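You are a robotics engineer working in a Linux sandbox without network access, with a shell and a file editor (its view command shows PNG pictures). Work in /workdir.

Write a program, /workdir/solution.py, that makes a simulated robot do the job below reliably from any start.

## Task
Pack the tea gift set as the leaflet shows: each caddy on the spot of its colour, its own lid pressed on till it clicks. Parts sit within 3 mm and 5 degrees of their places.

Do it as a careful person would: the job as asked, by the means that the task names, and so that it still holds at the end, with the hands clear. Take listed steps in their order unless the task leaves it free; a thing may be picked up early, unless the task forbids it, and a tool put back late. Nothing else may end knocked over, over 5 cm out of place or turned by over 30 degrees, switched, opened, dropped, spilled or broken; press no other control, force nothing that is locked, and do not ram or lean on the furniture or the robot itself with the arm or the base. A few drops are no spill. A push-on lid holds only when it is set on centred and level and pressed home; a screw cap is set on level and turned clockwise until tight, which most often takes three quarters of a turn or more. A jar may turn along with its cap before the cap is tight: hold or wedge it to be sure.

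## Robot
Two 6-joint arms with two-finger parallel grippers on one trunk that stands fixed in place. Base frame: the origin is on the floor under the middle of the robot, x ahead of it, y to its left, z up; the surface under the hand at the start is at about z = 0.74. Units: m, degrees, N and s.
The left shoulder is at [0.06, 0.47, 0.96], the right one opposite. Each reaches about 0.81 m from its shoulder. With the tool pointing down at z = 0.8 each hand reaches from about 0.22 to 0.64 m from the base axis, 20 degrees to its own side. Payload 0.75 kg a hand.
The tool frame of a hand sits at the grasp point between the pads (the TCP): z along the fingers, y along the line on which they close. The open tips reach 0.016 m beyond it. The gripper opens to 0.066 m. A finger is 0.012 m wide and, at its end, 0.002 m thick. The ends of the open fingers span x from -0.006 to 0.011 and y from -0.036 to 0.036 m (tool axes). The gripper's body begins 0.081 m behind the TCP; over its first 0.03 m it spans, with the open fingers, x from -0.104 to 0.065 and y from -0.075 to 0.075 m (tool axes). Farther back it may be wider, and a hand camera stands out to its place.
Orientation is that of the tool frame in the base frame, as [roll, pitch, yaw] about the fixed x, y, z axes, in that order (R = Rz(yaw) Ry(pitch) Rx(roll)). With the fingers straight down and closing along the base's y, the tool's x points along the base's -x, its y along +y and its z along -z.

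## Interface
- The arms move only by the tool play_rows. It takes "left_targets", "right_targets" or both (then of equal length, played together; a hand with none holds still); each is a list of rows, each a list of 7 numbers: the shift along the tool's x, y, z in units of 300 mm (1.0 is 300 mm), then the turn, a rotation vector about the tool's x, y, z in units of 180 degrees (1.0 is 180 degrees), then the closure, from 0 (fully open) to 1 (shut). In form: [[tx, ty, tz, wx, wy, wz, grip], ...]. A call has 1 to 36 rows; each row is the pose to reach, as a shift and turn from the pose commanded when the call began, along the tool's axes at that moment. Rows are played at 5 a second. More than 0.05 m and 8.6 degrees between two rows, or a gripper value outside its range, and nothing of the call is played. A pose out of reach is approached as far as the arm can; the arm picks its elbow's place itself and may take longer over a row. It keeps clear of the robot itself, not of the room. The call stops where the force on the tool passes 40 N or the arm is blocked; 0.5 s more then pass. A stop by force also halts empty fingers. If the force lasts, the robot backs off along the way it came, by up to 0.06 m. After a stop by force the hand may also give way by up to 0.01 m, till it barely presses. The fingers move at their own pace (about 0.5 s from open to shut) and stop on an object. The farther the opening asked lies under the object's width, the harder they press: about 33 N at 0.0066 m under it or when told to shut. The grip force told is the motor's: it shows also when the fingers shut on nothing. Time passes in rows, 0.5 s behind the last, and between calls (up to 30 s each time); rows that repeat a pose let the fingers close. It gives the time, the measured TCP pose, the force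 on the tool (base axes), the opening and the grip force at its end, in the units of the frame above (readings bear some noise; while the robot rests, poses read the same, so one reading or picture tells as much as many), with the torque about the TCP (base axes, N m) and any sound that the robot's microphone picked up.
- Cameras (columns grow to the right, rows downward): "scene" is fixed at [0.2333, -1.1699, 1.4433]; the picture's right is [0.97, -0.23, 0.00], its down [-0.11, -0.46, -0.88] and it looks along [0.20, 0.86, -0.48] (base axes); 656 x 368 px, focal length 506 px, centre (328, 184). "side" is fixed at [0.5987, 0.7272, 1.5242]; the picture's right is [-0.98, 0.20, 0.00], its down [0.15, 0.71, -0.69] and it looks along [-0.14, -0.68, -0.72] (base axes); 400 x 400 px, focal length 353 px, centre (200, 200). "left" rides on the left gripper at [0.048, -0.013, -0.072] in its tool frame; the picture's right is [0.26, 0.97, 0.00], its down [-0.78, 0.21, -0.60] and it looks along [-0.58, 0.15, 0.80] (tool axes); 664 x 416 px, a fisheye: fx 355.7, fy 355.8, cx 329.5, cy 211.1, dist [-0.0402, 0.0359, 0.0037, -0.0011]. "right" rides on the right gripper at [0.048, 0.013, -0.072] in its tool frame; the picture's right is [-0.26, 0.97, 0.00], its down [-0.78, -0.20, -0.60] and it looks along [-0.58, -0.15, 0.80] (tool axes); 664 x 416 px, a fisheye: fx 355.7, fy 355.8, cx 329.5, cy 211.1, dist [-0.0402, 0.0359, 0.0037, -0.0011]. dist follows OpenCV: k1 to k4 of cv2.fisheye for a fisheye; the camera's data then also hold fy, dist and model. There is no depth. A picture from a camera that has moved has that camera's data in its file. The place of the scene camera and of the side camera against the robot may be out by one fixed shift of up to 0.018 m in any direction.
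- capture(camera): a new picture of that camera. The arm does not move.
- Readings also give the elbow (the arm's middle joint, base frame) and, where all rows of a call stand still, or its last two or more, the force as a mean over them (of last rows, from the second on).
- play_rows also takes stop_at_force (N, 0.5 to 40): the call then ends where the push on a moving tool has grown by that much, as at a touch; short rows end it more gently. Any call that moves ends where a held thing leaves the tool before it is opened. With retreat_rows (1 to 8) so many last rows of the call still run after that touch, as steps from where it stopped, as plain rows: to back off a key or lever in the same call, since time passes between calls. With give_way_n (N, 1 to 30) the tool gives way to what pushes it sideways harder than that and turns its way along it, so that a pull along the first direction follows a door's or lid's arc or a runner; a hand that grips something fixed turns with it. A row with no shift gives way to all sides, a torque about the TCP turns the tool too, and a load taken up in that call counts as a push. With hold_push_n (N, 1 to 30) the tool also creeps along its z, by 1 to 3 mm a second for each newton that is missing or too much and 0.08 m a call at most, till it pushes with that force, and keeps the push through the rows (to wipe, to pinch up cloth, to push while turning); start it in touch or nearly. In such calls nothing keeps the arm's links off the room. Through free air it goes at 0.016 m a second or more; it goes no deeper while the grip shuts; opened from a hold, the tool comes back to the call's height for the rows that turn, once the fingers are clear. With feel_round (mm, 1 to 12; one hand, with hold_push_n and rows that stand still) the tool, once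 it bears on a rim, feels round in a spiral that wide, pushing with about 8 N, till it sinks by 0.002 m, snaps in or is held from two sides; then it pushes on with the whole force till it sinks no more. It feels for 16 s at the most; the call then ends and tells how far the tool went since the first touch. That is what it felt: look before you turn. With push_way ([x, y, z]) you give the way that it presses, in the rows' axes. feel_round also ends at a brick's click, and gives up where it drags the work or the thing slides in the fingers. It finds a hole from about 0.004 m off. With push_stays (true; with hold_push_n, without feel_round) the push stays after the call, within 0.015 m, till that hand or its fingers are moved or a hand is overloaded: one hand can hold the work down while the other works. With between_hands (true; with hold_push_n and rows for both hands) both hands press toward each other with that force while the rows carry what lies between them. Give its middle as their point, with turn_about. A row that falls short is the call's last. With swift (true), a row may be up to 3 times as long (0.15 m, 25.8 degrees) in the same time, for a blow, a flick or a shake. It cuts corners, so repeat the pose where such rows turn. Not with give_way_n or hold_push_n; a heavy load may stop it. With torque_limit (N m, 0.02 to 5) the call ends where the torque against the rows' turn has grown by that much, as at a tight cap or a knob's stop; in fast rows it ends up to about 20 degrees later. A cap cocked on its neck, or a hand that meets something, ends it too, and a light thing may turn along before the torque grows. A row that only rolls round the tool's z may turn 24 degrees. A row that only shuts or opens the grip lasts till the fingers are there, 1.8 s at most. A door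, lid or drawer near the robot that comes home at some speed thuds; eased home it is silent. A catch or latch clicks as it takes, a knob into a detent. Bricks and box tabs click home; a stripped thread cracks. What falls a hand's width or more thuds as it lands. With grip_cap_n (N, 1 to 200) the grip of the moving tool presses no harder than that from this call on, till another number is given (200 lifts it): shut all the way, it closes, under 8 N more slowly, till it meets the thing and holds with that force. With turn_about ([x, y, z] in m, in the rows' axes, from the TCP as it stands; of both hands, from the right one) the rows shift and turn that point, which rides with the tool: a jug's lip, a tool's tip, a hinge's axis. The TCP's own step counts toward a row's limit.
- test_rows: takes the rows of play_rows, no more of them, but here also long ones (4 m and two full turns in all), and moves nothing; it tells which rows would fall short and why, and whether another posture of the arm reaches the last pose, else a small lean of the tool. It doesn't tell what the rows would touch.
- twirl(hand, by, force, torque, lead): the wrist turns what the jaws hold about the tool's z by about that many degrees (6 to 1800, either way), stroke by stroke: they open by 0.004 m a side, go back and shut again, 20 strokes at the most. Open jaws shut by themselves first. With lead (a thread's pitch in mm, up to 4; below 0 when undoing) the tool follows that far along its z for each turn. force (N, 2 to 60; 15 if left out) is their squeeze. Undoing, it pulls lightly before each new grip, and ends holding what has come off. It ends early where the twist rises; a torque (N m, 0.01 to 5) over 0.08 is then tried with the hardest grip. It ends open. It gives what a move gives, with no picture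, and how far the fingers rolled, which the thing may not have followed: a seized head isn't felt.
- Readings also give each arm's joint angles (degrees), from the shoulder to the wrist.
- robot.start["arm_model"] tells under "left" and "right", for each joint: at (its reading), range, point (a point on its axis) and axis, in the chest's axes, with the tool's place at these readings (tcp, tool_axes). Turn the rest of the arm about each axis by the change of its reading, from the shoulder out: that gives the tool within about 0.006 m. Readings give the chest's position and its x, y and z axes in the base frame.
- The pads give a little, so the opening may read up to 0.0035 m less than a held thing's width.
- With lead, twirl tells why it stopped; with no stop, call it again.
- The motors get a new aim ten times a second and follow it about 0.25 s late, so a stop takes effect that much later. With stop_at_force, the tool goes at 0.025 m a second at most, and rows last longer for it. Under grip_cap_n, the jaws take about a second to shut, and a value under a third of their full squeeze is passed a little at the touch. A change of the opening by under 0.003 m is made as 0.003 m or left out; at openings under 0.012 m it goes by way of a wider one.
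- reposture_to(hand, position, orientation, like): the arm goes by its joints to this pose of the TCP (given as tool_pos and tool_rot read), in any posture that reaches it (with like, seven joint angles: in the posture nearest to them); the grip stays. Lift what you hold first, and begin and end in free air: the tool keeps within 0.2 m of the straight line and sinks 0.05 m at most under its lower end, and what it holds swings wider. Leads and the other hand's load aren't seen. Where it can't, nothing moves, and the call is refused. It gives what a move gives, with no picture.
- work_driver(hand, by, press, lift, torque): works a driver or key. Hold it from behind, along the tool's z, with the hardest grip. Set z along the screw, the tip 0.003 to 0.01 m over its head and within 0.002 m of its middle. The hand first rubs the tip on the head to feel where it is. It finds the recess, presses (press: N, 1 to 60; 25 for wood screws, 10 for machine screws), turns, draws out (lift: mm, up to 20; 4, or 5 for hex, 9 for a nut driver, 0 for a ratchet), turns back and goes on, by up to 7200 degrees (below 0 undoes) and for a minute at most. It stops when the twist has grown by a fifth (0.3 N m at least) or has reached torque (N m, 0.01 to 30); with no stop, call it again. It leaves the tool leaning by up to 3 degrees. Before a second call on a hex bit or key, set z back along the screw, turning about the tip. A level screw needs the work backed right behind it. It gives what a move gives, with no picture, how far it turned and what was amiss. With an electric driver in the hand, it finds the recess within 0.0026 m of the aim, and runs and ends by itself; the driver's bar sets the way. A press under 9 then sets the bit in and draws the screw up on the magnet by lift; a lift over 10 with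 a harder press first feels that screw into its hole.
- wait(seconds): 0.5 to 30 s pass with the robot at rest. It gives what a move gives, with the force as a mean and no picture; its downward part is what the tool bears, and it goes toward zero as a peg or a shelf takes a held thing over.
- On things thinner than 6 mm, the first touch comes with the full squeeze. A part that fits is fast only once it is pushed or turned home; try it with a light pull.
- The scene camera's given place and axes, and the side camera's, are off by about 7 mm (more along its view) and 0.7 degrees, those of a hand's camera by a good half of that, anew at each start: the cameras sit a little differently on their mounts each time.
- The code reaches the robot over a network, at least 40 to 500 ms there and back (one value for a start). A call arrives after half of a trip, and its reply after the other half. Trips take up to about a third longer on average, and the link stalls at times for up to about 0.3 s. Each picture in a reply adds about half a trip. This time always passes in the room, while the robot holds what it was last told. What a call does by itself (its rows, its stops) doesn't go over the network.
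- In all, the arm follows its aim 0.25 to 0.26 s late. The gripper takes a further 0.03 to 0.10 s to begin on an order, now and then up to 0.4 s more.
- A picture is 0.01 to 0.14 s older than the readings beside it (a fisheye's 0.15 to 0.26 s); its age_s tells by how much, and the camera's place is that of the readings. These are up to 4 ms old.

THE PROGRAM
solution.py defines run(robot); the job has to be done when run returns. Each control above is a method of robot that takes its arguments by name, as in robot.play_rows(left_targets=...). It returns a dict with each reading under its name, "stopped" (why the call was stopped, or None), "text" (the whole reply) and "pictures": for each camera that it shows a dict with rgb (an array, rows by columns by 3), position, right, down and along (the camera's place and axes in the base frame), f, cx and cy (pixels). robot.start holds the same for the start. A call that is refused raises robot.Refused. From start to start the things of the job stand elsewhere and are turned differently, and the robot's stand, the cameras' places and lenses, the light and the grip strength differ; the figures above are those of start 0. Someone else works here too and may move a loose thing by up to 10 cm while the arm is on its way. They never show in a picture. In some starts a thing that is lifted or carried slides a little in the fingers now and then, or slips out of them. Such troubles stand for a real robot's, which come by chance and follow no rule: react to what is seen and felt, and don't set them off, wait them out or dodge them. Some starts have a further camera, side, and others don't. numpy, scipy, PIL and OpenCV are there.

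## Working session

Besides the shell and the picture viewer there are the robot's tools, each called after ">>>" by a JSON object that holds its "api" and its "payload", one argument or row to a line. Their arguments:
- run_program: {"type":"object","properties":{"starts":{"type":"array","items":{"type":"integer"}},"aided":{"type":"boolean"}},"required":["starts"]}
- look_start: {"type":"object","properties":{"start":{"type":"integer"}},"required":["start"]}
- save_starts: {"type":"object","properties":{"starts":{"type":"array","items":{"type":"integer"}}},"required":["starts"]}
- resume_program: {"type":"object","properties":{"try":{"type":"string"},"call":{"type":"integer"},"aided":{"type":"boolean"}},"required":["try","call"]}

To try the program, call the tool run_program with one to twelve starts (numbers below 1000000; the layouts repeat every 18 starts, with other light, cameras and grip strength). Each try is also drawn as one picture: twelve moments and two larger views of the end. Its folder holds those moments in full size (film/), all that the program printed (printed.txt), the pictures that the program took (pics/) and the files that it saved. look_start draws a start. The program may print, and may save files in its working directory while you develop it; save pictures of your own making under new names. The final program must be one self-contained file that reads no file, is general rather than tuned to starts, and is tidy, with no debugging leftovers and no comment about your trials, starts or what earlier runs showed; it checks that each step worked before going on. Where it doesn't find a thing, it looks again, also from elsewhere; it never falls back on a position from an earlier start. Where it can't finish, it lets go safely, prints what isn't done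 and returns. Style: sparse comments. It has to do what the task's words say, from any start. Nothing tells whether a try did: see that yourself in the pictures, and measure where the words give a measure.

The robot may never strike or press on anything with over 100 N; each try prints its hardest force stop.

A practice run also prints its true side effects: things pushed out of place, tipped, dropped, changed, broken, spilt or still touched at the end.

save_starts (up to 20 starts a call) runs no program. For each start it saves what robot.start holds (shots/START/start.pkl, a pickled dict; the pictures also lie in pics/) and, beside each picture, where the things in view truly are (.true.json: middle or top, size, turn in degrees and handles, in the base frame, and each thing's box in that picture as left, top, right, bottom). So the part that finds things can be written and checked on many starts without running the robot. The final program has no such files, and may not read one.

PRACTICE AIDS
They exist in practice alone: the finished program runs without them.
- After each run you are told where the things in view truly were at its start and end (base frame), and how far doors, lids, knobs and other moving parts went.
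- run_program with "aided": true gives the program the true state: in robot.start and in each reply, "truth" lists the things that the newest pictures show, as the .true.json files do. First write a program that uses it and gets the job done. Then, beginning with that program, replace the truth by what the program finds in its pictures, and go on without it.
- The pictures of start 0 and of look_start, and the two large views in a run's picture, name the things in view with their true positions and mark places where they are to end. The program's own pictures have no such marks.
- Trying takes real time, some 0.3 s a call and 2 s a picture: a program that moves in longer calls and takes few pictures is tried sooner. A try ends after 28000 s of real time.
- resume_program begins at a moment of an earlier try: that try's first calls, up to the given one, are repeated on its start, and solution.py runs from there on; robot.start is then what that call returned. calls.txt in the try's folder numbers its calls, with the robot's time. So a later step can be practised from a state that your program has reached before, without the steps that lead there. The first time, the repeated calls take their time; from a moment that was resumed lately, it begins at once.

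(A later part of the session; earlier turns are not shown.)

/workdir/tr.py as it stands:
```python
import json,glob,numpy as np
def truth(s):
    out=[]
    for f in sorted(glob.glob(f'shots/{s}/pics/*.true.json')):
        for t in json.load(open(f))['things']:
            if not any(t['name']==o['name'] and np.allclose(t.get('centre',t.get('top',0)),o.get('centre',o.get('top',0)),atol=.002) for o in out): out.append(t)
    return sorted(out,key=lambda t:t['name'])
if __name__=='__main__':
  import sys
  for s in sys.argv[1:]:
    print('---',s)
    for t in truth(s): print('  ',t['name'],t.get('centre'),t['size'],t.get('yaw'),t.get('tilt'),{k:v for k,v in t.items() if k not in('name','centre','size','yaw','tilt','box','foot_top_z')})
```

View /workdir/v/scenes0.png

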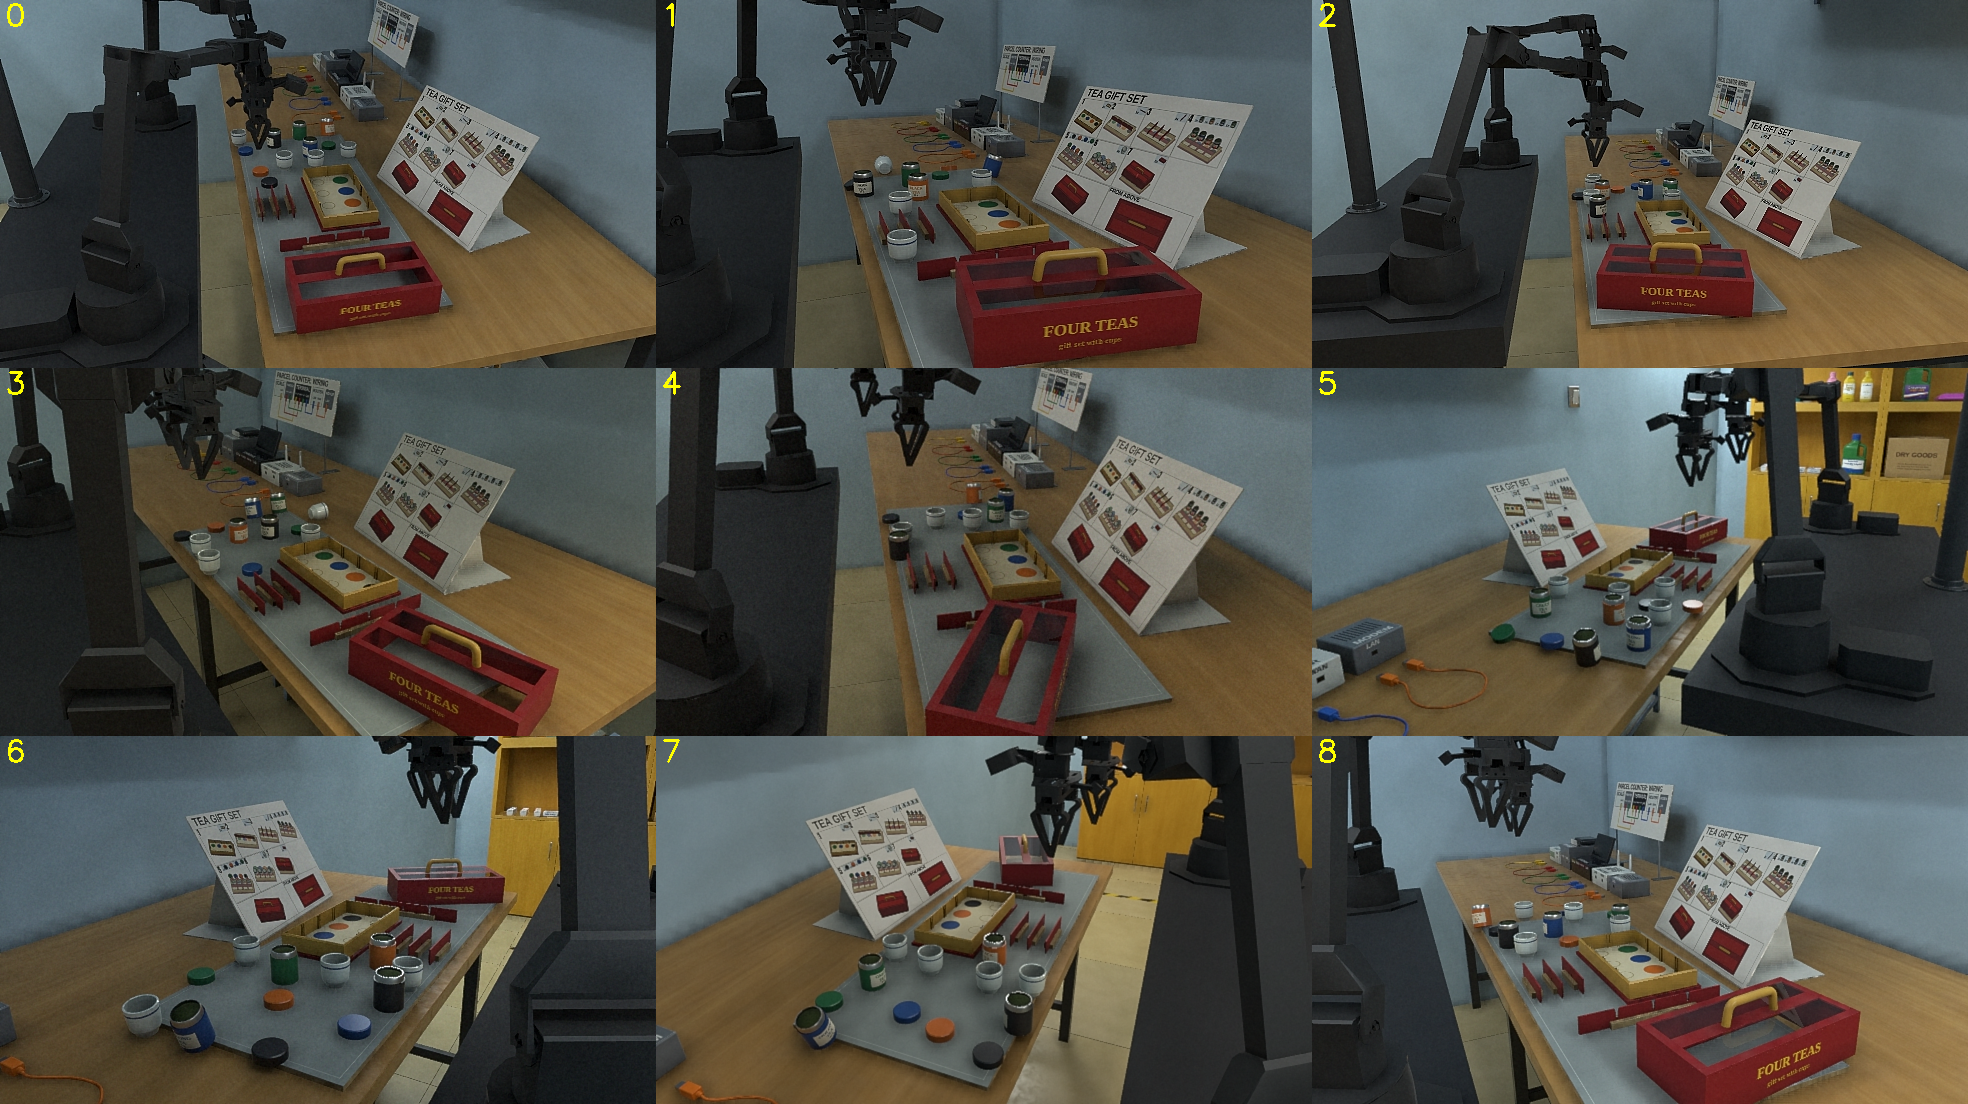

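```bash
cd /workdir; python3 - <<'E'
from tr import truth
for s in range(18):
    T=truth(s)
    print(s, ' | '.join(f"{t['name'].replace(' caddy lid','L').replace(' tea caddy','C').replace('tea cup','cup').replace(' divider','D').replace('case ','')} {t['centre'][0]:.3f},{t['centre'][1]:.3f},{t['centre'][2]:.3f}"+(f" y{t['yaw']:.0f}" if t['tilt'] or 'D' in t['name'] or 'div' in t['name'] or 'cover' in t['name'] else '')+(f" T{t['tilt']}" if t['tilt'] else '') for t in T))
E
```

```text
0 blackC 0.423,0.378,0.778 | blueL 0.325,0.342,0.756 | blueC 0.525,0.280,0.778 | cover 0.487,-0.410,0.803 y-1 | greenL 0.597,0.329,0.756 | greenC 0.518,0.427,0.778 | longD 0.485,-0.220,0.765 y0 | orangeL 0.355,0.186,0.756 | orangeC 0.619,0.444,0.775 y30 T19 | shortD 0.330,-0.020,0.765 y-90 | shortD 0.370,-0.020,0.765 y-90 | shortD 0.410,-0.020,0.765 y-90 | cup 0.639,0.237,0.773 | cup 0.525,0.195,0.773 | cup 0.431,0.208,0.773 | cup 0.310,0.414,0.773
1 blackC 0.321,0.222,0.778 | blueL 0.466,0.400,0.752 y-1 T12 | blueC 0.679,0.299,0.775 y-165 T19 | cover 0.518,-0.457,0.803 y172 | greenL 0.534,0.313,0.756 | greenC 0.445,0.267,0.778 | longD 0.485,-0.270,0.765 y0 | orangeL 0.579,0.395,0.753 y111 T14 | orangeC 0.441,0.151,0.778 | shortD 0.330,-0.070,0.765 y-90 | shortD 0.370,-0.070,0.765 y-90 | shortD 0.410,-0.070,0.765 y-90 | cup 0.603,0.164,0.773 | cup 0.399,0.438,0.763 y-15 T87 | cup 0.381,0.043,0.773 | cup 0.345,-0.186,0.773
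2 blackC 0.361,0.122,0.778 | blueL 0.517,0.396,0.756 | blueC 0.525,0.280,0.778 | cover 0.474,-0.380,0.803 y-15 | greenL 0.643,0.436,0.754 y112 T18 | greenC 0.605,0.280,0.778 | longD 0.485,-0.220,0.765 y0 | orangeL 0.445,0.365,0.756 | orangeC 0.388,0.290,0.778 | shortD 0.330,-0.020,0.765 y-90 | shortD 0.370,-0.020,0.765 y-90 | shortD 0.410,-0.020,0.765 y-90 | cup 0.589,0.176,0.773 | cup 0.373,0.449,0.764 y15 T1 | cup 0.362,0.373,0.773 | cup 0.349,0.215,0.773
3 blackC 0.574,0.275,0.778 | blueL 0.442,0.107,0.756 | blueC 0.605,0.446,0.774 y-66 T17 | cover 0.527,-0.434,0.803 y-74 | greenL 0.657,0.262,0.756 | greenC 0.692,0.453,0.773 y-26 T13 | longD 0.535,-0.220,0.765 y0 | orangeL 0.468,0.399,0.756 | orangeC 0.491,0.296,0.778 | shortD 0.380,-0.020,0.765 y-90 | shortD 0.420,-0.020,0.765 y-90 | shortD 0.460,-0.020,0.765 y-90 | cup 0.764,0.340,0.763 y-106 T87 | cup 0.642,0.176,0.773 | cup 0.360,0.160,0.773 | cup 0.377,0.263,0.773
4 blackC 0.316,0.099,0.778 | blueL 0.518,0.319,0.756 | blueC 0.644,0.361,0.778 | cover 0.434,-0.406,0.803 y-121 | greenL 0.652,0.446,0.752 y-28 T13 | greenC 0.592,0.280,0.778 | longD 0.485,-0.220,0.765 y0 | orangeL 0.331,0.250,0.756 | orangeC 0.568,0.444,0.775 y83 T19 | shortD 0.330,-0.020,0.765 y-90 | shortD 0.370,-0.020,0.765 y-90 | shortD 0.410,-0.020,0.765 y-90 | cup 0.633,0.198,0.773 | cup 0.517,0.235,0.773 | cup 0.425,0.261,0.773 | cup 0.330,0.173,0.773
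5 blackC 0.414,0.453,0.773 y-55 T13 | blueL 0.509,0.425,0.756 | blueC 0.346,0.369,0.778 | cover 0.509,-0.430,0.803 y77 | greenL 0.622,0.435,0.755 y-96 T20 | greenC 0.615,0.310,0.778 | longD 0.485,-0.220,0.765 y0 | orangeL 0.309,0.144,0.756 | orangeC 0.445,0.280,0.778 | shortD 0.330,-0.020,0.765 y-90 | shortD 0.370,-0.020,0.765 y-90 | shortD 0.410,-0.020,0.765 y-90 | cup 0.638,0.199,0.773 | cup 0.478,0.186,0.773 | cup 0.394,0.105,0.773 | cup 0.349,0.249,0.773
6 blackC 0.335,0.124,0.778 | blueL 0.349,0.214,0.756 | blueC 0.528,0.345,0.775 y176 T18 | cover 0.450,-0.524,0.803 y33 | greenL 0.661,0.190,0.756 | greenC 0.531,0.121,0.778 | longD 0.485,-0.320,0.765 y0 | orangeL 0.490,0.198,0.756 | orangeC 0.405,-0.011,0.778 | shortD 0.330,-0.120,0.765 y-90 | shortD 0.370,-0.120,0.765 y-90 | shortD 0.410,-0.120,0.765 y-90 | cup 0.634,0.095,0.773 | cup 0.618,0.350,0.765 y-116 T6 | cup 0.445,0.095,0.773 | cup 0.333,0.051,0.773
7 blackC 0.357,0.191,0.778 | blueL 0.546,0.235,0.756 | blueC 0.647,0.344,0.775 y-85 T19 | cover 0.587,-0.532,0.803 y113 | greenL 0.692,0.262,0.756 | greenC 0.655,0.180,0.778 | longD 0.535,-0.320,0.765 y0 | orangeL 0.471,0.254,0.756 | orangeC 0.469,0.016,0.778 | shortD 0.380,-0.120,0.765 y-90 | shortD 0.420,-0.120,0.765 y-90 | shortD 0.460,-0.120,0.765 y-90 | cup 0.667,0.080,0.773 | cup 0.575,0.095,0.773 | cup 0.443,0.108,0.773 | cup 0.366,0.086,0.773
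8 blackC 0.343,0.247,0.778 | blueL 0.524,0.446,0.752 y165 T14 | blueC 0.458,0.275,0.778 | cover 0.546,-0.396,0.803 y-173 | greenL 0.658,0.352,0.756 | greenC 0.635,0.263,0.778 | longD 0.485,-0.220,0.765 y0 | orangeL 0.473,0.194,0.756 | orangeC 0.312,0.444,0.775 y-44 T19 | shortD 0.330,-0.020,0.765 y-90 | shortD 0.370,-0.020,0.765 y-90 | shortD 0.410,-0.020,0.765 y-90 | cup 0.605,0.195,0.773 | cup 0.541,0.364,0.773 | cup 0.431,0.473,0.764 | cup 0.364,0.164,0.773
9 blackC 0.399,0.428,0.778 | blueL 0.352,0.289,0.756 | blueC 0.516,0.316,0.778 | cover 0.524,-0.356,0.803 y-20 | greenL 0.647,0.381,0.756 | greenC 0.593,0.291,0.778 | longD 0.485,-0.220,0.765 y0 | orangeL 0.471,0.439,0.754 y-164 T17 | orangeC 0.366,0.120,0.778 | shortD 0.330,-0.020,0.765 y-90 | shortD 0.370,-0.020,0.765 y-90 | shortD 0.410,-0.020,0.765 y-90 | cup 0.631,0.169,0.773 | cup 0.553,0.482,0.763 y3 T87 | cup 0.507,0.175,0.773 | cup 0.448,0.356,0.773
10 blackC 0.307,0.289,0.778 | blueL 0.445,0.437,0.754 y31 T18 | blueC 0.355,0.122,0.778 | cover 0.479,-0.442,0.803 y-136 | greenL 0.553,0.365,0.756 | greenC 0.651,0.332,0.778 | longD 0.485,-0.220,0.765 y0 | orangeL 0.406,0.328,0.756 | orangeC 0.518,0.192,0.778 | shortD 0.330,-0.020,0.765 y-90 | shortD 0.370,-0.020,0.765 y-90 | shortD 0.410,-0.020,0.765 y-90 | cup 0.662,0.236,0.773 | cup 0.637,0.424,0.773 | cup 0.408,0.219,0.773 | cup 0.326,0.207,0.773
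11 blackC 0.398,0.344,0.775 y-133 T19 | blueL 0.525,0.265,0.756 | blueC 0.496,0.185,0.778 | cover 0.513,-0.507,0.803 y141 | greenL 0.505,0.342,0.753 y136 T16 | greenC 0.413,0.025,0.778 | longD 0.485,-0.320,0.765 y0 | orangeL 0.377,0.163,0.756 | orangeC 0.613,0.166,0.778 | shortD 0.330,-0.120,0.765 y-90 | shortD 0.370,-0.120,0.765 y-90 | shortD 0.410,-0.120,0.765 y-90 | cup 0.633,0.080,0.773 | cup 0.546,0.069,0.773 | cup 0.604,0.259,0.773 | cup 0.336,0.029,0.773
12 blackC 0.326,0.263,0.778 | blueL 0.525,0.365,0.756 | blueC 0.553,0.289,0.778 | cover 0.536,-0.415,0.803 y-42 | greenL 0.506,0.442,0.753 y28 T15 | greenC 0.656,0.356,0.778 | longD 0.485,-0.220,0.765 y0 | orangeL 0.421,0.388,0.756 | orangeC 0.452,0.265,0.778 | shortD 0.330,-0.020,0.765 y-90 | shortD 0.370,-0.020,0.765 y-90 | shortD 0.410,-0.020,0.765 y-90 | cup 0.610,0.450,0.765 y-96 T4 | cup 0.527,0.185,0.773 | cup 0.414,0.173,0.773 | cup 0.325,0.180,0.773
13 blackC 0.336,0.275,0.778 | blueL 0.530,0.410,0.756 | blueC 0.324,0.376,0.778 | cover 0.466,-0.427,0.803 y-59 | greenL 0.641,0.181,0.756 | greenC 0.560,0.265,0.778 | longD 0.485,-0.220,0.765 y0 | orangeL 0.620,0.449,0.752 y-151 T12 | orangeC 0.413,0.428,0.778 | shortD 0.330,-0.020,0.765 y-90 | shortD 0.370,-0.020,0.765 y-90 | shortD 0.410,-0.020,0.765 y-90 | cup 0.658,0.287,0.773 | cup 0.489,0.190,0.773 | cup 0.410,0.117,0.773 | cup 0.346,0.199,0.773
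14 blackC 0.368,0.160,0.778 | blueL 0.538,0.250,0.756 | blueC 0.452,0.210,0.778 | cover 0.541,-0.379,0.803 y-165 | greenL 0.657,0.418,0.754 y-88 T17 | greenC 0.641,0.274,0.778 | longD 0.485,-0.220,0.765 y0 | orangeL 0.445,0.365,0.756 | orangeC 0.417,0.451,0.774 y65 T14 | shortD 0.330,-0.020,0.765 y-90 | shortD 0.370,-0.020,0.765 y-90 | shortD 0.410,-0.020,0.765 y-90 | cup 0.530,0.450,0.764 y21 T3 | cup 0.551,0.180,0.773 | cup 0.362,0.308,0.773 | cup 0.454,0.297,0.773
15 blackC 0.351,0.301,0.778 | blueL 0.525,0.365,0.756 | blueC 0.450,0.285,0.778 | cover 0.584,-0.363,0.803 y176 | greenL 0.624,0.392,0.756 | greenC 0.626,0.309,0.778 | longD 0.485,-0.220,0.765 y0 | orangeL 0.524,0.219,0.756 | orangeC 0.309,0.127,0.778 | shortD 0.330,-0.020,0.765 y-90 | shortD 0.370,-0.020,0.765 y-90 | shortD 0.410,-0.020,0.765 y-90 | cup 0.605,0.195,0.773 | cup 0.600,0.474,0.764 y-10 T87 | cup 0.445,0.195,0.773 | cup 0.365,0.195,0.773
16 blackC 0.641,0.448,0.774 y34 T16 | blueL 0.383,0.435,0.755 y96 T19 | blueC 0.554,0.446,0.774 y-139 T18 | cover 0.538,-0.400,0.803 y172 | greenL 0.655,0.365,0.756 | greenC 0.688,0.271,0.778 | longD 0.535,-0.220,0.765 y0 | orangeL 0.493,0.335,0.756 | orangeC 0.486,0.205,0.778 | shortD 0.380,-0.020,0.765 y-90 | shortD 0.420,-0.020,0.765 y-90 | shortD 0.460,-0.020,0.765 y-90 | cup 0.575,0.317,0.773 | cup 0.693,0.166,0.773 | cup 0.407,0.123,0.773 | cup 0.399,0.243,0.773
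17 blackC 0.363,0.356,0.778 | blueL 0.695,0.487,0.753 y-35 T16 | blueC 0.575,0.330,0.778 | cover 0.507,-0.379,0.803 y-136 | greenL 0.594,0.423,0.756 | greenC 0.535,0.245,0.778 | longD 0.535,-0.170,0.765 y0 | orangeL 0.506,0.405,0.756 | orangeC 0.483,0.323,0.778 | shortD 0.380,0.030,0.765 y-90 | shortD 0.420,0.030,0.765 y-90 | shortD 0.460,0.030,0.765 y-90 | cup 0.669,0.286,0.773 | cup 0.368,0.166,0.773 | cup 0.471,0.532,0.764 y179 T87 | cup 0.415,0.245,0.773
```

View /workdir/v/scenes1.png

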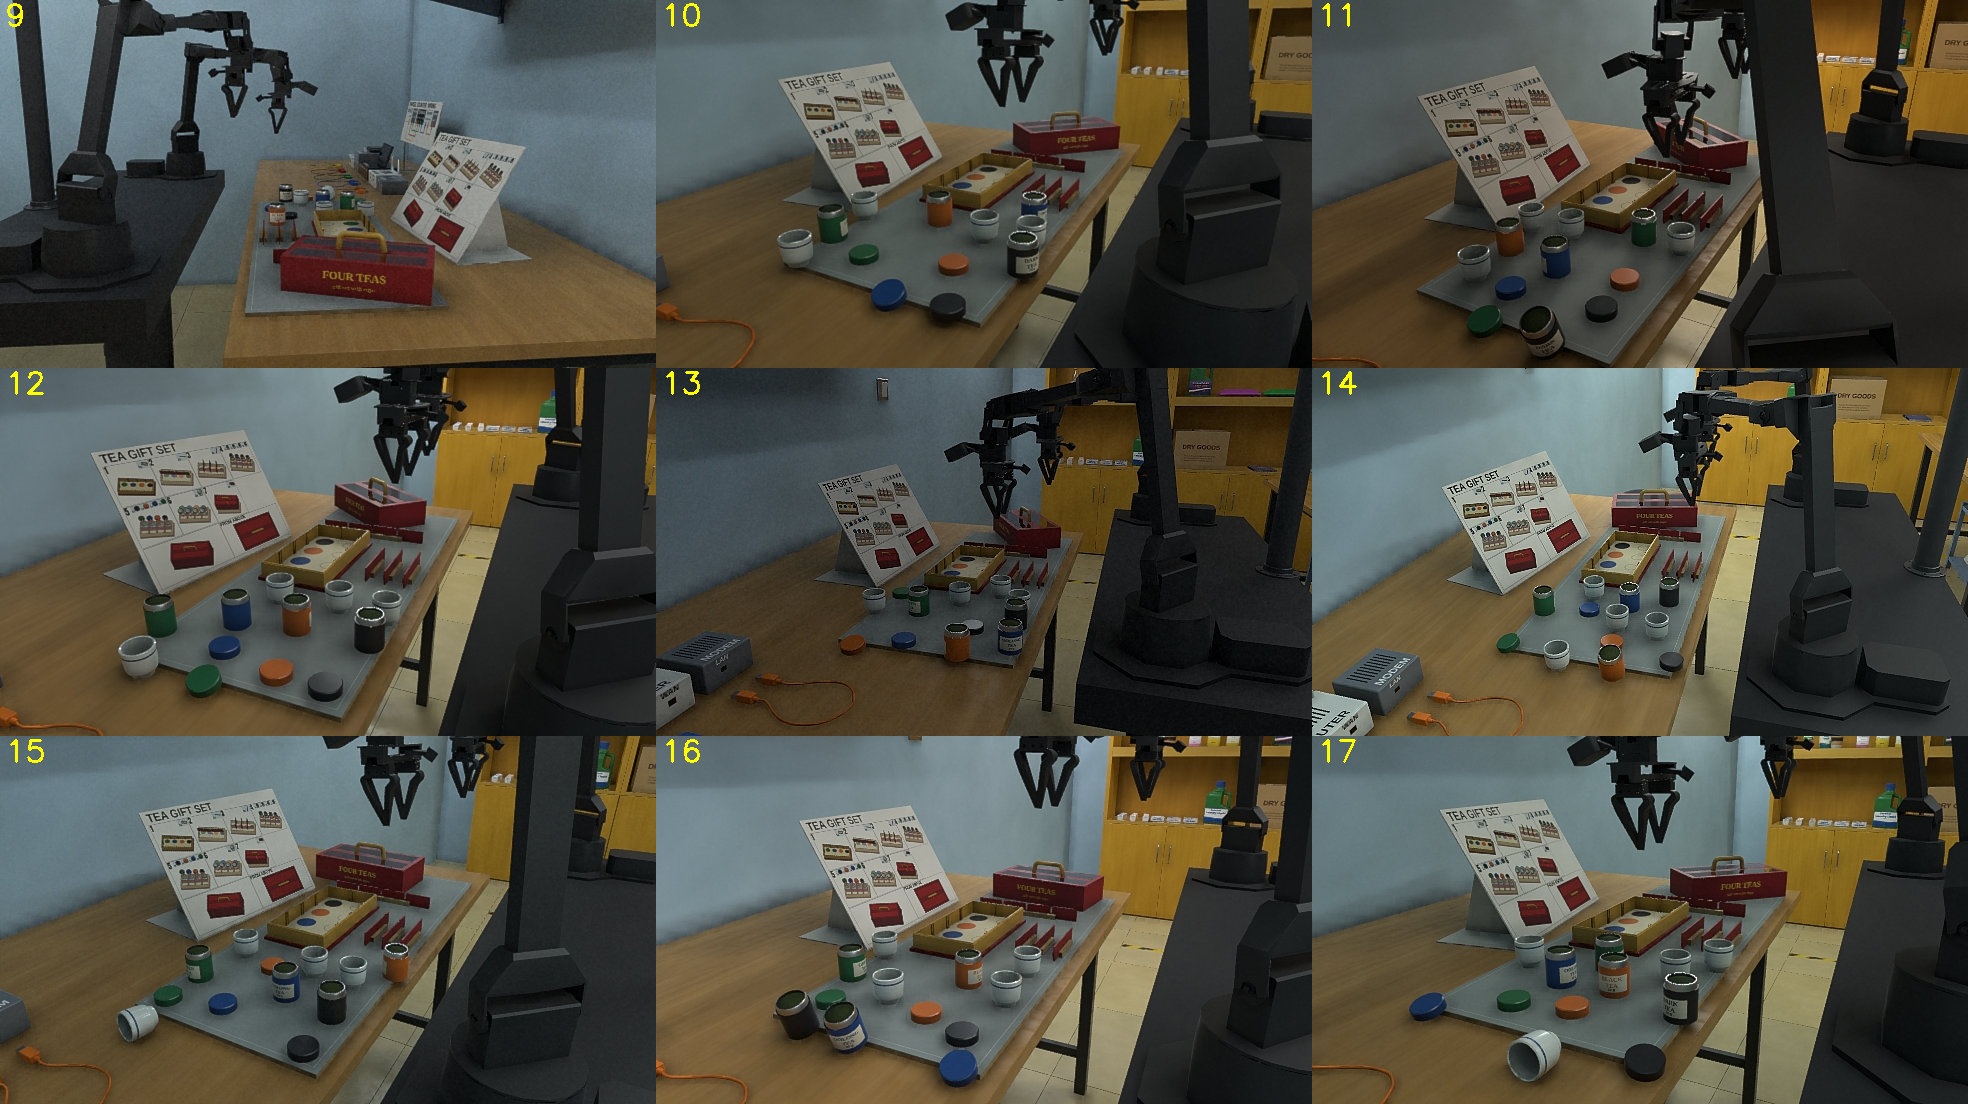

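```bash
cd /workdir; mkdir -p exp; cat > exp/base.py <<'E'
import numpy as np, pickle, time
from scipy.spatial.transform import Rotation as Rot

def rpy(a): return Rot.from_euler('xyz', a, degrees=True).as_matrix()
def rv(v): return Rot.from_rotvec(v).as_matrix()
def Rz(d): return rv([0,0,np.radians(d)])
def Ry(d): return rv([0,np.radians(d),0])
def Rx(d): return rv([np.radians(d),0,0])
DOWN = np.diag([-1.,1,-1])

class Arm:
    def __init__(s, robot, side):
        s.r=robot; s.side=side; s.last=robot.start
        s.p=np.array(robot.start[side+'_tool_pos']); s.R=rpy(robot.start[side+'_tool_rot']); s.g=0.
    def meas(s):
        return np.array(s.last[s.side+'_tool_pos']), rpy(s.last[s.side+'_tool_rot'])
    def rows(s,p,R,g,step=0.03,astep=7,hold=0):
        d=s.R.T@(np.array(p)-s.p); w=Rot.from_matrix(s.R.T@R).as_rotvec()
        n=int(max(1,np.ceil(np.linalg.norm(d)/step),np.ceil(np.degrees(np.linalg.norm(w))/astep)))
        rows=[[*(d*k/n/0.3),*(w*k/n/np.pi),g] for k in range(1,n+1)]
        return [[float(x) for x in r] for r in rows+[rows[-1]]*hold]
    def go(s,p=None,R=None,g=None,step=0.03,astep=7,hold=0,**kw):
        p=s.p if p is None else np.array(p,float); R=s.R if R is None else R; g=s.g if g is None else g
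        rows=s.rows(p,R,g,step,astep,hold)
        s.last=s.r.play_rows(**{s.side+'_targets':rows},**kw)
        s.p,s.R,s.g=p,R,g
        return s.last
LOG=[]
def keep(tag,rep,arm=None):
    d={k:v for k,v in rep.items()}
    d['tag']=tag
    if arm is not None: d['cmd']=(arm.side,arm.p.copy(),arm.R.copy())
    LOG.append(d)
def dump(): pickle.dump(LOG,open('log.pkl','wb'))
E
cat > exp/e1.py <<'E'
def run(robot):
    L=Arm(robot,'left'); Rr=Arm(robot,'right')
    keep('start',robot.start)
    r=L.go([0.3,0.35,1.0],DOWN); print(r['text'], list(r), list(r['pictures'])); 
    for i,(p,R) in enumerate([([0.55,-0.05,0.95],Ry(-25)@DOWN),([0.6,-0.1,0.93],Ry(-20)@DOWN),([0.6,0.0,0.93],Ry(-20)@DOWN),([0.6,0.0,0.86],Ry(-20)@DOWN),([0.6,-0.1,0.86],Ry(-20)@DOWN),
         ([0.5,-0.02,0.92],Ry(15)@DOWN),([0.5,-0.02,0.86],Ry(15)@DOWN),([0.5,-0.09,0.84],Ry(0)@DOWN),([0.35,-0.02,0.84],DOWN),([0.28,-0.02,0.82],DOWN),([0.45,-0.15,0.86],Rz(-90)@DOWN)]):
        r=Rr.go(p,R); print(r['text']); 
        r=robot.capture(camera='right'); keep(f'v{i}',r,Rr)
    print(r['text'], list(r))
    dump()
E
cat exp/base.py exp/e1.py > solution.py
```

```text
(no output)
```

>>> {"api": "run_program", "payload": {
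  "starts": [0],
  "aided": true
}}

```text
start 0: the program ran to its end; ended at 26 s after 23 calls; force stops 0; side effects: none; picture: runs/002_start0/film.png
truly, at the start (base frame, m): long divider middle [0.485, -0.22, 0.765], turned 0.0 degrees; short divider middle [0.33, -0.02, 0.765], turned -90.0 degrees; short divider middle [0.37, -0.02, 0.765], turned -90.0 degrees; short divider middle [0.41, -0.02, 0.765], turned -90.0 degrees; green tea caddy middle [0.518, 0.427, 0.778], turned -141.0 degrees; tea cup middle [0.639, 0.237, 0.773], turned 40.0 degrees; blue tea caddy middle [0.525, 0.28, 0.778], turned -90.0 degrees; tea cup middle [0.525, 0.195, 0.773], turned -90.0 degrees; orange tea caddy middle [0.619, 0.444, 0.775], turned 30.0 degrees; tea cup middle [0.431, 0.208, 0.773], turned 61.0 degrees; black tea caddy middle [0.423, 0.378, 0.778], turned -74.0 degrees; tea cup middle [0.31, 0.414, 0.773], turned 24.0 degrees; case cover middle [0.487, -0.41, 0.803], turned -1.0 degrees; green caddy lid middle [0.597, 0.329, 0.756], turned 73.0 degrees; blue caddy lid middle [0.325, 0.342, 0.756], turned -86.0 degrees; orange caddy lid middle [0.355, 0.186, 0.756], turned -81.0 degrees
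truly, at the end (base frame, m): long divider middle [0.485, -0.22, 0.765], turned 0.0 degrees; short divider middle [0.33, -0.02, 0.765], turned -90.0 degrees; short divider middle [0.37, -0.02, 0.765], turned -90.0 degrees; short divider middle [0.41, -0.02, 0.765], turned -90.0 degrees; green tea caddy middle [0.518, 0.427, 0.778], turned -141.0 degrees; tea cup middle [0.639, 0.237, 0.773], turned 40.0 degrees; blue tea caddy middle [0.525, 0.28, 0.778], turned -90.0 degrees; tea cup middle [0.525, 0.195, 0.773], turned -90.0 degrees; orange tea caddy middle [0.619, 0.444, 0.775], turned 30.0 degrees; tea cup middle [0.431, 0.208, 0.773], turned 61.0 degrees; black tea caddy middle [0.423, 0.378, 0.778], turned -74.0 degrees; tea cup middle [0.31, 0.414, 0.773], turned 24.0 degrees; case cover middle [0.487, -0.41, 0.803], turned -1.0 degrees; green caddy lid middle [0.597, 0.329, 0.756], turned 73.0 degrees; blue caddy lid middle [0.325, 0.342, 0.756], turned -86.0 degrees; orange caddy lid middle [0.355, 0.186, 0.756], turned -81.0 degrees
 [0.2402, -0.328, 1.1629]
right joints allow a turn about the tool's z of: [130.0, -210.0]
chest position: [-0.0001, 0.0001, 0.96]
chest axes: [[1.0, 0.0, 0.0], [0.0, 1.0, 0.0], [0.0, 0.0, 1.0]]
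time: 19.9
left_tool_pos: [0.2983, 0.3483, 0.9983]
left_tool_rot: [-179.9, -0.1, -179.9]
left_ft_force: [1.8, -1.9, 0.8]
left_moment: [0.03, 0.03, -0.04]
left_width: 0.066
left_finger_force: 0.0
left_joint angles: [26.9, -15.9, 0.0, 118.7, 0.2, 77.2, 26.9]
left_elbow: [0.038, 0.481, 1.2651]
right_tool_pos: [0.3107, -0.0886, 0.8346]
right_tool_rot: [-179.4, 2.1, -179.8]
right_ft_force: [2.7, 4.9, -0.3]
right_moment: [-0.07, 0.1, -0.08]
right_width: 0.066
right_finger_force: 0.0
right_joint angles: [57.6, 29.4, 0.0, 92.4, -2.5, 57.7, 58.7]
right_elbow: [0.1671, -0.302, 1.1919]
right joints allow a turn about the tool's z of: [110.0, -230.0]
chest position: [-0.0001, 0.0001, 0.96]
chest axes: [[1.0, 0.0, 0.0], [0.0, 1.0, 0.0], [0.0, 0.0, 1.0]]
time: 21.7
left_tool_pos: [0.2982, 0.3483, 0.9984]
left_tool_rot: [-179.9, -0.1, -179.9]
left_ft_force: [0.6, -0.5, 0.1]
left_moment: [0.04, 0.04, 0.0]
left_width: 0.066
left_finger_force: 0.1
left_joint angles: [26.9, -15.9, 0.0, 118.7, 0.2, 77.2, 26.9]
left_elbow: [0.038, 0.481, 1.2651]
right_tool_pos: [0.2445, -0.0893, 0.8124]
right_tool_rot: [-179.4, 2.4, -180.0]
right_ft_force: [2.3, 4.2, -2.3]
right_moment: [-0.06, 0.07, -0.02]
right_width: 0.066
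right_finger_force: 0.0
right_joint angles: [65.3, 26.8, 0.0, 102.2, -3.2, 50.6, 67.3]
right_elbow: [0.1391, -0.299, 1.201]
right joints allow a turn about the tool's z of: [100.0, -240.0]
chest position: [-0.0001, 0.0001, 0.96]
chest axes: [[1.0, 0.0, 0.0], [0.0, 1.0, 0.0], [0.0, 0.0, 1.0]]
time: 25.6
left_tool_pos: [0.2981, 0.3484, 0.9984]
left_tool_rot: [-179.8, -0.1, -179.9]
left_ft_force: [1.0, -1.6, 0.6]
left_moment: [0.02, 0.02, -0.01]
left_width: 0.066
left_finger_force: 0.0
left_joint angles: [26.9, -15.9, 0.0, 118.8, 0.2, 77.2, 26.9]
left_elbow: [0.038, 0.481, 1.2651]
right_tool_pos: [0.4081, -0.2195, 0.86]
right_tool_rot: [177.9, 0.0, 90.3]
right_ft_force: [-1.0, -1.1, -1.8]
right_moment: [0.03, -0.1, 0.04]
right_width: 0.066
right_finger_force: 0.1
right_joint angles: [36.3, 21.9, 0.0, 99.6, -1.4, 56.8, 126.7]
right_elbow: [0.1951, -0.3711, 1.2161]
right joints allow a turn about the tool's z of: [40.0, -300.0]
chest position: [-0.0001, 0.0001, 0.96]
chest axes: [[1.0, 0.0, 0.0], [0.0, 1.0, 0.0], [0.0, 0.0, 1.0]]
taken ['stopped', 'text', 'taken', 'truth', 'pictures']
```

```bash
cd /workdir; ls runs/002_start0 runs/002_start0/*/ | head -120; head -80 runs/002_start0/printed.txt | cut -c1-300; cat runs/002_start0/calls.txt | cut -c1-200 | head -20
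```

```text
runs/002_start0:
calls.txt
film
film.png
log.pkl
pics
printed.txt
solution.py

runs/002_start0/film/:
00_0s.png
01_0s.png
02_6s.png
03_6s.png
04_12s.png
05_12s.png
06_17s.png
07_17s.png
08_26s.png
09_26s.png
10_26s.png
11_26s.png

runs/002_start0/pics/:
000_left.json
000_left.png
000_right.json
000_right.png
000_scene.json
000_scene.png
000_side.json
000_side.png
003_right.json
003_right.png
006_right.json
006_right.png
008_right.json
008_right.png
010_right.json
010_right.png
013_right.json
013_right.png
015_right.json
015_right.png
017_right.json
017_right.png
020_right.json
020_right.png
022_right.json
022_right.png
024_right.json
024_right.png
027_right.json
027_right.png
time: 2.1
left_tool_pos: [0.2997, 0.3476, 0.9994]
left_tool_rot: [179.9, -0.5, -179.9]
left_ft_force: [3.2, -1.6, 1.6]
left_moment: [0.06, 0.05, -0.02]
left_width: 0.066
left_finger_force: 0.1
left_joint angles: [26.9, -15.3, 0.0, 118.0, 0.1, 77.8, 27.0]
left_elbow: [0.0413, 0.48, 1.2648]
right_tool_pos: [0.3347, -0.1098, 0.9886]
right_tool_rot: [-179.2, -0.5, -179.8]
right_ft_force: [-0.3, 0.0, 0.3]
right_moment: [0.01, 0.01, 0.01]
right_width: 0.066
right_finger_force: 0.1
right_joint angles: [52.7, 19.9, 0.0, 76.5, 0.0, 84.5, 52.4]
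right_elbow: [0.1561, -0.344, 1.2223]
left joints allow a turn about the tool's z of: [200.0, -140.0]
chest position: [-0.0001, 0.0001, 0.96]
chest axes: [[1.0, 0.0, 0.0], [0.0, 1.0, 0.0], [0.0, 0.0, 1.0]] ['stopped', 'text', 'time', 'left_tool_pos', 'left_tool_rot', 'left_ft_force', 'left_moment', 'left_width', 'left_finger_force', 'left_joint angles', 'left_elbow', 'right_tool_pos', 'right_tool_rot', 'right_ft_force', 'right_moment', 'r
time: 4.5
left_tool_pos: [0.299, 0.348, 0.9987]
left_tool_rot: [-179.9, -0.2, -179.9]
left_ft_force: [3.3, -2.3, 1.4]
left_moment: [0.09, 0.05, -0.01]
left_width: 0.066
left_finger_force: 0.1
left_joint angles: [26.9, -15.6, 0.0, 118.5, 0.2, 77.3, 26.9]
left_elbow: [0.039, 0.4808, 1.2649]
right_tool_pos: [0.5404, -0.0519, 0.9477]
right_tool_rot: [-179.7, 23.2, -179.9]
right_ft_force: [-1.9, -1.4, 0.1]
right_moment: [-0.02, 0.1, -0.07]
right_width: 0.066
right_finger_force: 0.1
right_joint angles: [46.2, 60.0, 0.0, 15.9, -16.7, 87.9, 44.3]
right_elbow: [0.2601, -0.261, 1.058]
right hand out of reach, approached as far as the arm can: row 8 (row 8: the arm is stretched; short by 0.008 m and 1.0 degrees)
right joints allow a turn about the tool's z of: [130.0, -220.0]
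chest position: [-0.0001, 0.0001, 0.96]
chest axes: [[1.0, 0.0, 0.0], [0.0, 1.0, 0.0], [0.0, 0.0, 1.0]]
time: 6.2
left_tool_pos: [0.2989, 0.3481, 0.9985]
left_tool_rot: [-179.9, -0.2, -179.9]
left_ft_force: [2.8, -2.1, 1.4]
left_moment: [0.08, 0.12, 0.0]
left_width: 0.066
left_finger_force: 0.1
left_joint angles: [26.9, -15.7, 0.0, 118.5, 0.2, 77.3, 26.9]
left_elbow: [0.039, 0.4808, 1.2649]
right_tool_pos: [0.5579, -0.0706, 0.9273]
right_tool_rot: [-178.9, 21.3, -179.6]
right_ft_force: [2.1, 2.6, -1.7]
right_moment: [-0.08, 0.02, -0.02]
right_width: 0.066
right_finger_force: 0.1
right_joint angles: [43.4, 62.4, 0.0, 14.6, -15.2, 87.9, 41.7]
right_elbow: [0.2732, -0.268, 1.0461]
right hand out of reach, approached as far as the arm can: row 2 (row 2: the arm is stretched; short by 0.024 m and 2.0 degrees)
right joints allow a turn about the tool's z of: [130.0, -210.0]
chest position: [-0.0001, 0.0001, 0.96]
chest axes: [[1.0, 0.0, 0.0], [0.0, 1.0, 0.0], [0.0, 0.0, 1.0]]
time: 7.6
left_tool_pos: [0.2988, 0.3482, 0.9984]
left_tool_rot: [-179.9, -0.2, -179.9]
left_ft_force: [3.1, -2.0, 0.7]
left_moment: [0.05, 0.14, 0.02]
left_width: 0.066
left_finger_force: 0.1
left_joint angles: [26.9, -15.7, 0.0, 118.5, 0.2, 77.3, 26.9]
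left_elbow: [0.039, 0.4808, 1.2649]
right_tool_pos: [0.558, -0.07, 0.9291]
right_tool_rot: [-179.0, 21.5, -179.5]
right_ft_force: [3.0, 3.5, -1.4]
right_moment: [-0.1, 0.08, 0.0]
right_width: 0.066
right_finger_force: 0.1
right_joint angles: [43.5, 62.1, 0.0, 15.1, -15.2, 87.6, 41.8]
right_elbow: [0.2729, -0.2682, 1.048]
right hand out of reach, approached as far as the arm can: row 1 (row 1: the arm is stretched; short by 0.023 m and 0.0 degrees)
1 2.1 s play_rows
2 4.5 s play_rows
3 4.8 s capture
4 6.2 s play_rows
5 6.5 s capture
6 7.6 s play_rows
7 7.9 s capture
8 9.5 s play_rows
9 9.8 s capture
10 11.5 s play_rows
11 11.8 s capture
12 13.8 s play_rows
13 14.0 s capture
14 15.6 s play_rows
15 15.9 s capture
16 17.4 s play_rows
17 17.7 s capture
18 19.9 s play_rows
19 20.1 s capture
20 21.7 s play_rows
```

View /workdir/runs/002_start0/film.png

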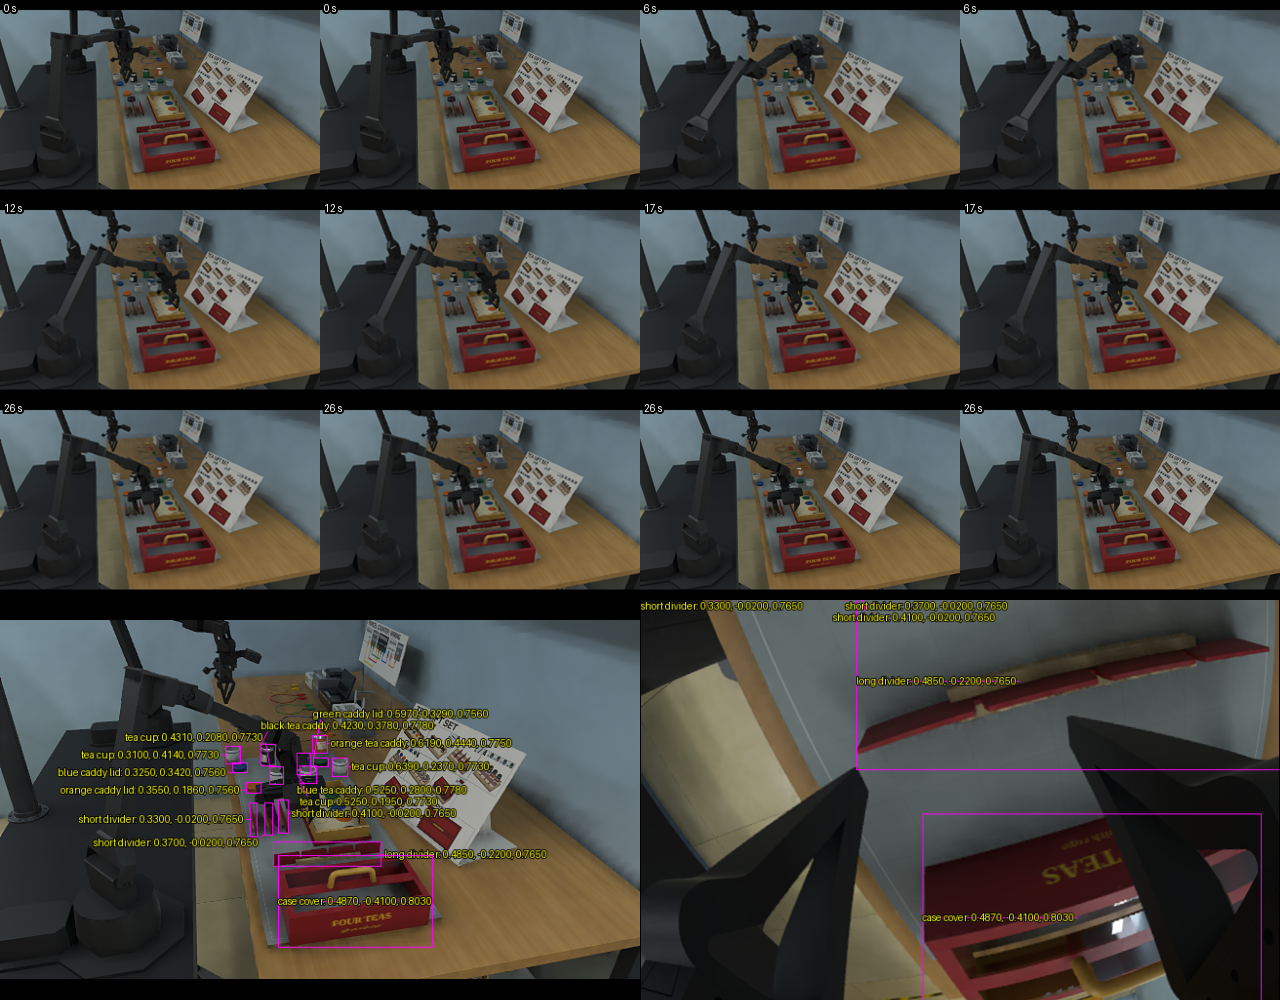

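```bash
cd /workdir; cat > mont.py <<'E'
import cv2,numpy as np,sys
def montage(ims,cols,out,scale=1.0,labels=None):
    ims=[cv2.resize(i,None,fx=scale,fy=scale,interpolation=cv2.INTER_CUBIC if scale>1 else cv2.INTER_AREA) for i in ims]
    h=max(i.shape[0] for i in ims); w=max(i.shape[1] for i in ims)
    rows=(len(ims)+cols-1)//cols
    M=np.zeros((h*rows,w*cols,3),np.uint8)
    for k,i in enumerate(ims):
        i=i.copy()
        if labels: cv2.putText(i,str(labels[k]),(4,18),0,0.6,(0,255,255),2)
        M[k//cols*h:k//cols*h+i.shape[0],k%cols*w:k%cols*w+i.shape[1]]=i
    cv2.imwrite(out,M)
if __name__=='__main__':
    import os
    out,cols,scale=sys.argv[1],int(sys.argv[2]),float(sys.argv[3]); fs=sys.argv[4:]
    montage([cv2.imread(f) for f in fs],cols,out,scale,[os.path.basename(f)[:-4] for f in fs])
E
P=runs/002_start0/pics; python3 -c "
import cv2
from mont import montage
ims=[cv2.rotate(cv2.imread('$P/%s_right.png'%n),cv2.ROTATE_180) for n in ['006','010']]
montage(ims,1,'v/a.png',2.2)"; python3 mont.py v/b.png 2 1.4 $P/015_right.png $P/017_right.png $P/020_right.png $P/022_right.png $P/024_right.png $P/027_right.png
```

```text
(no output)
```

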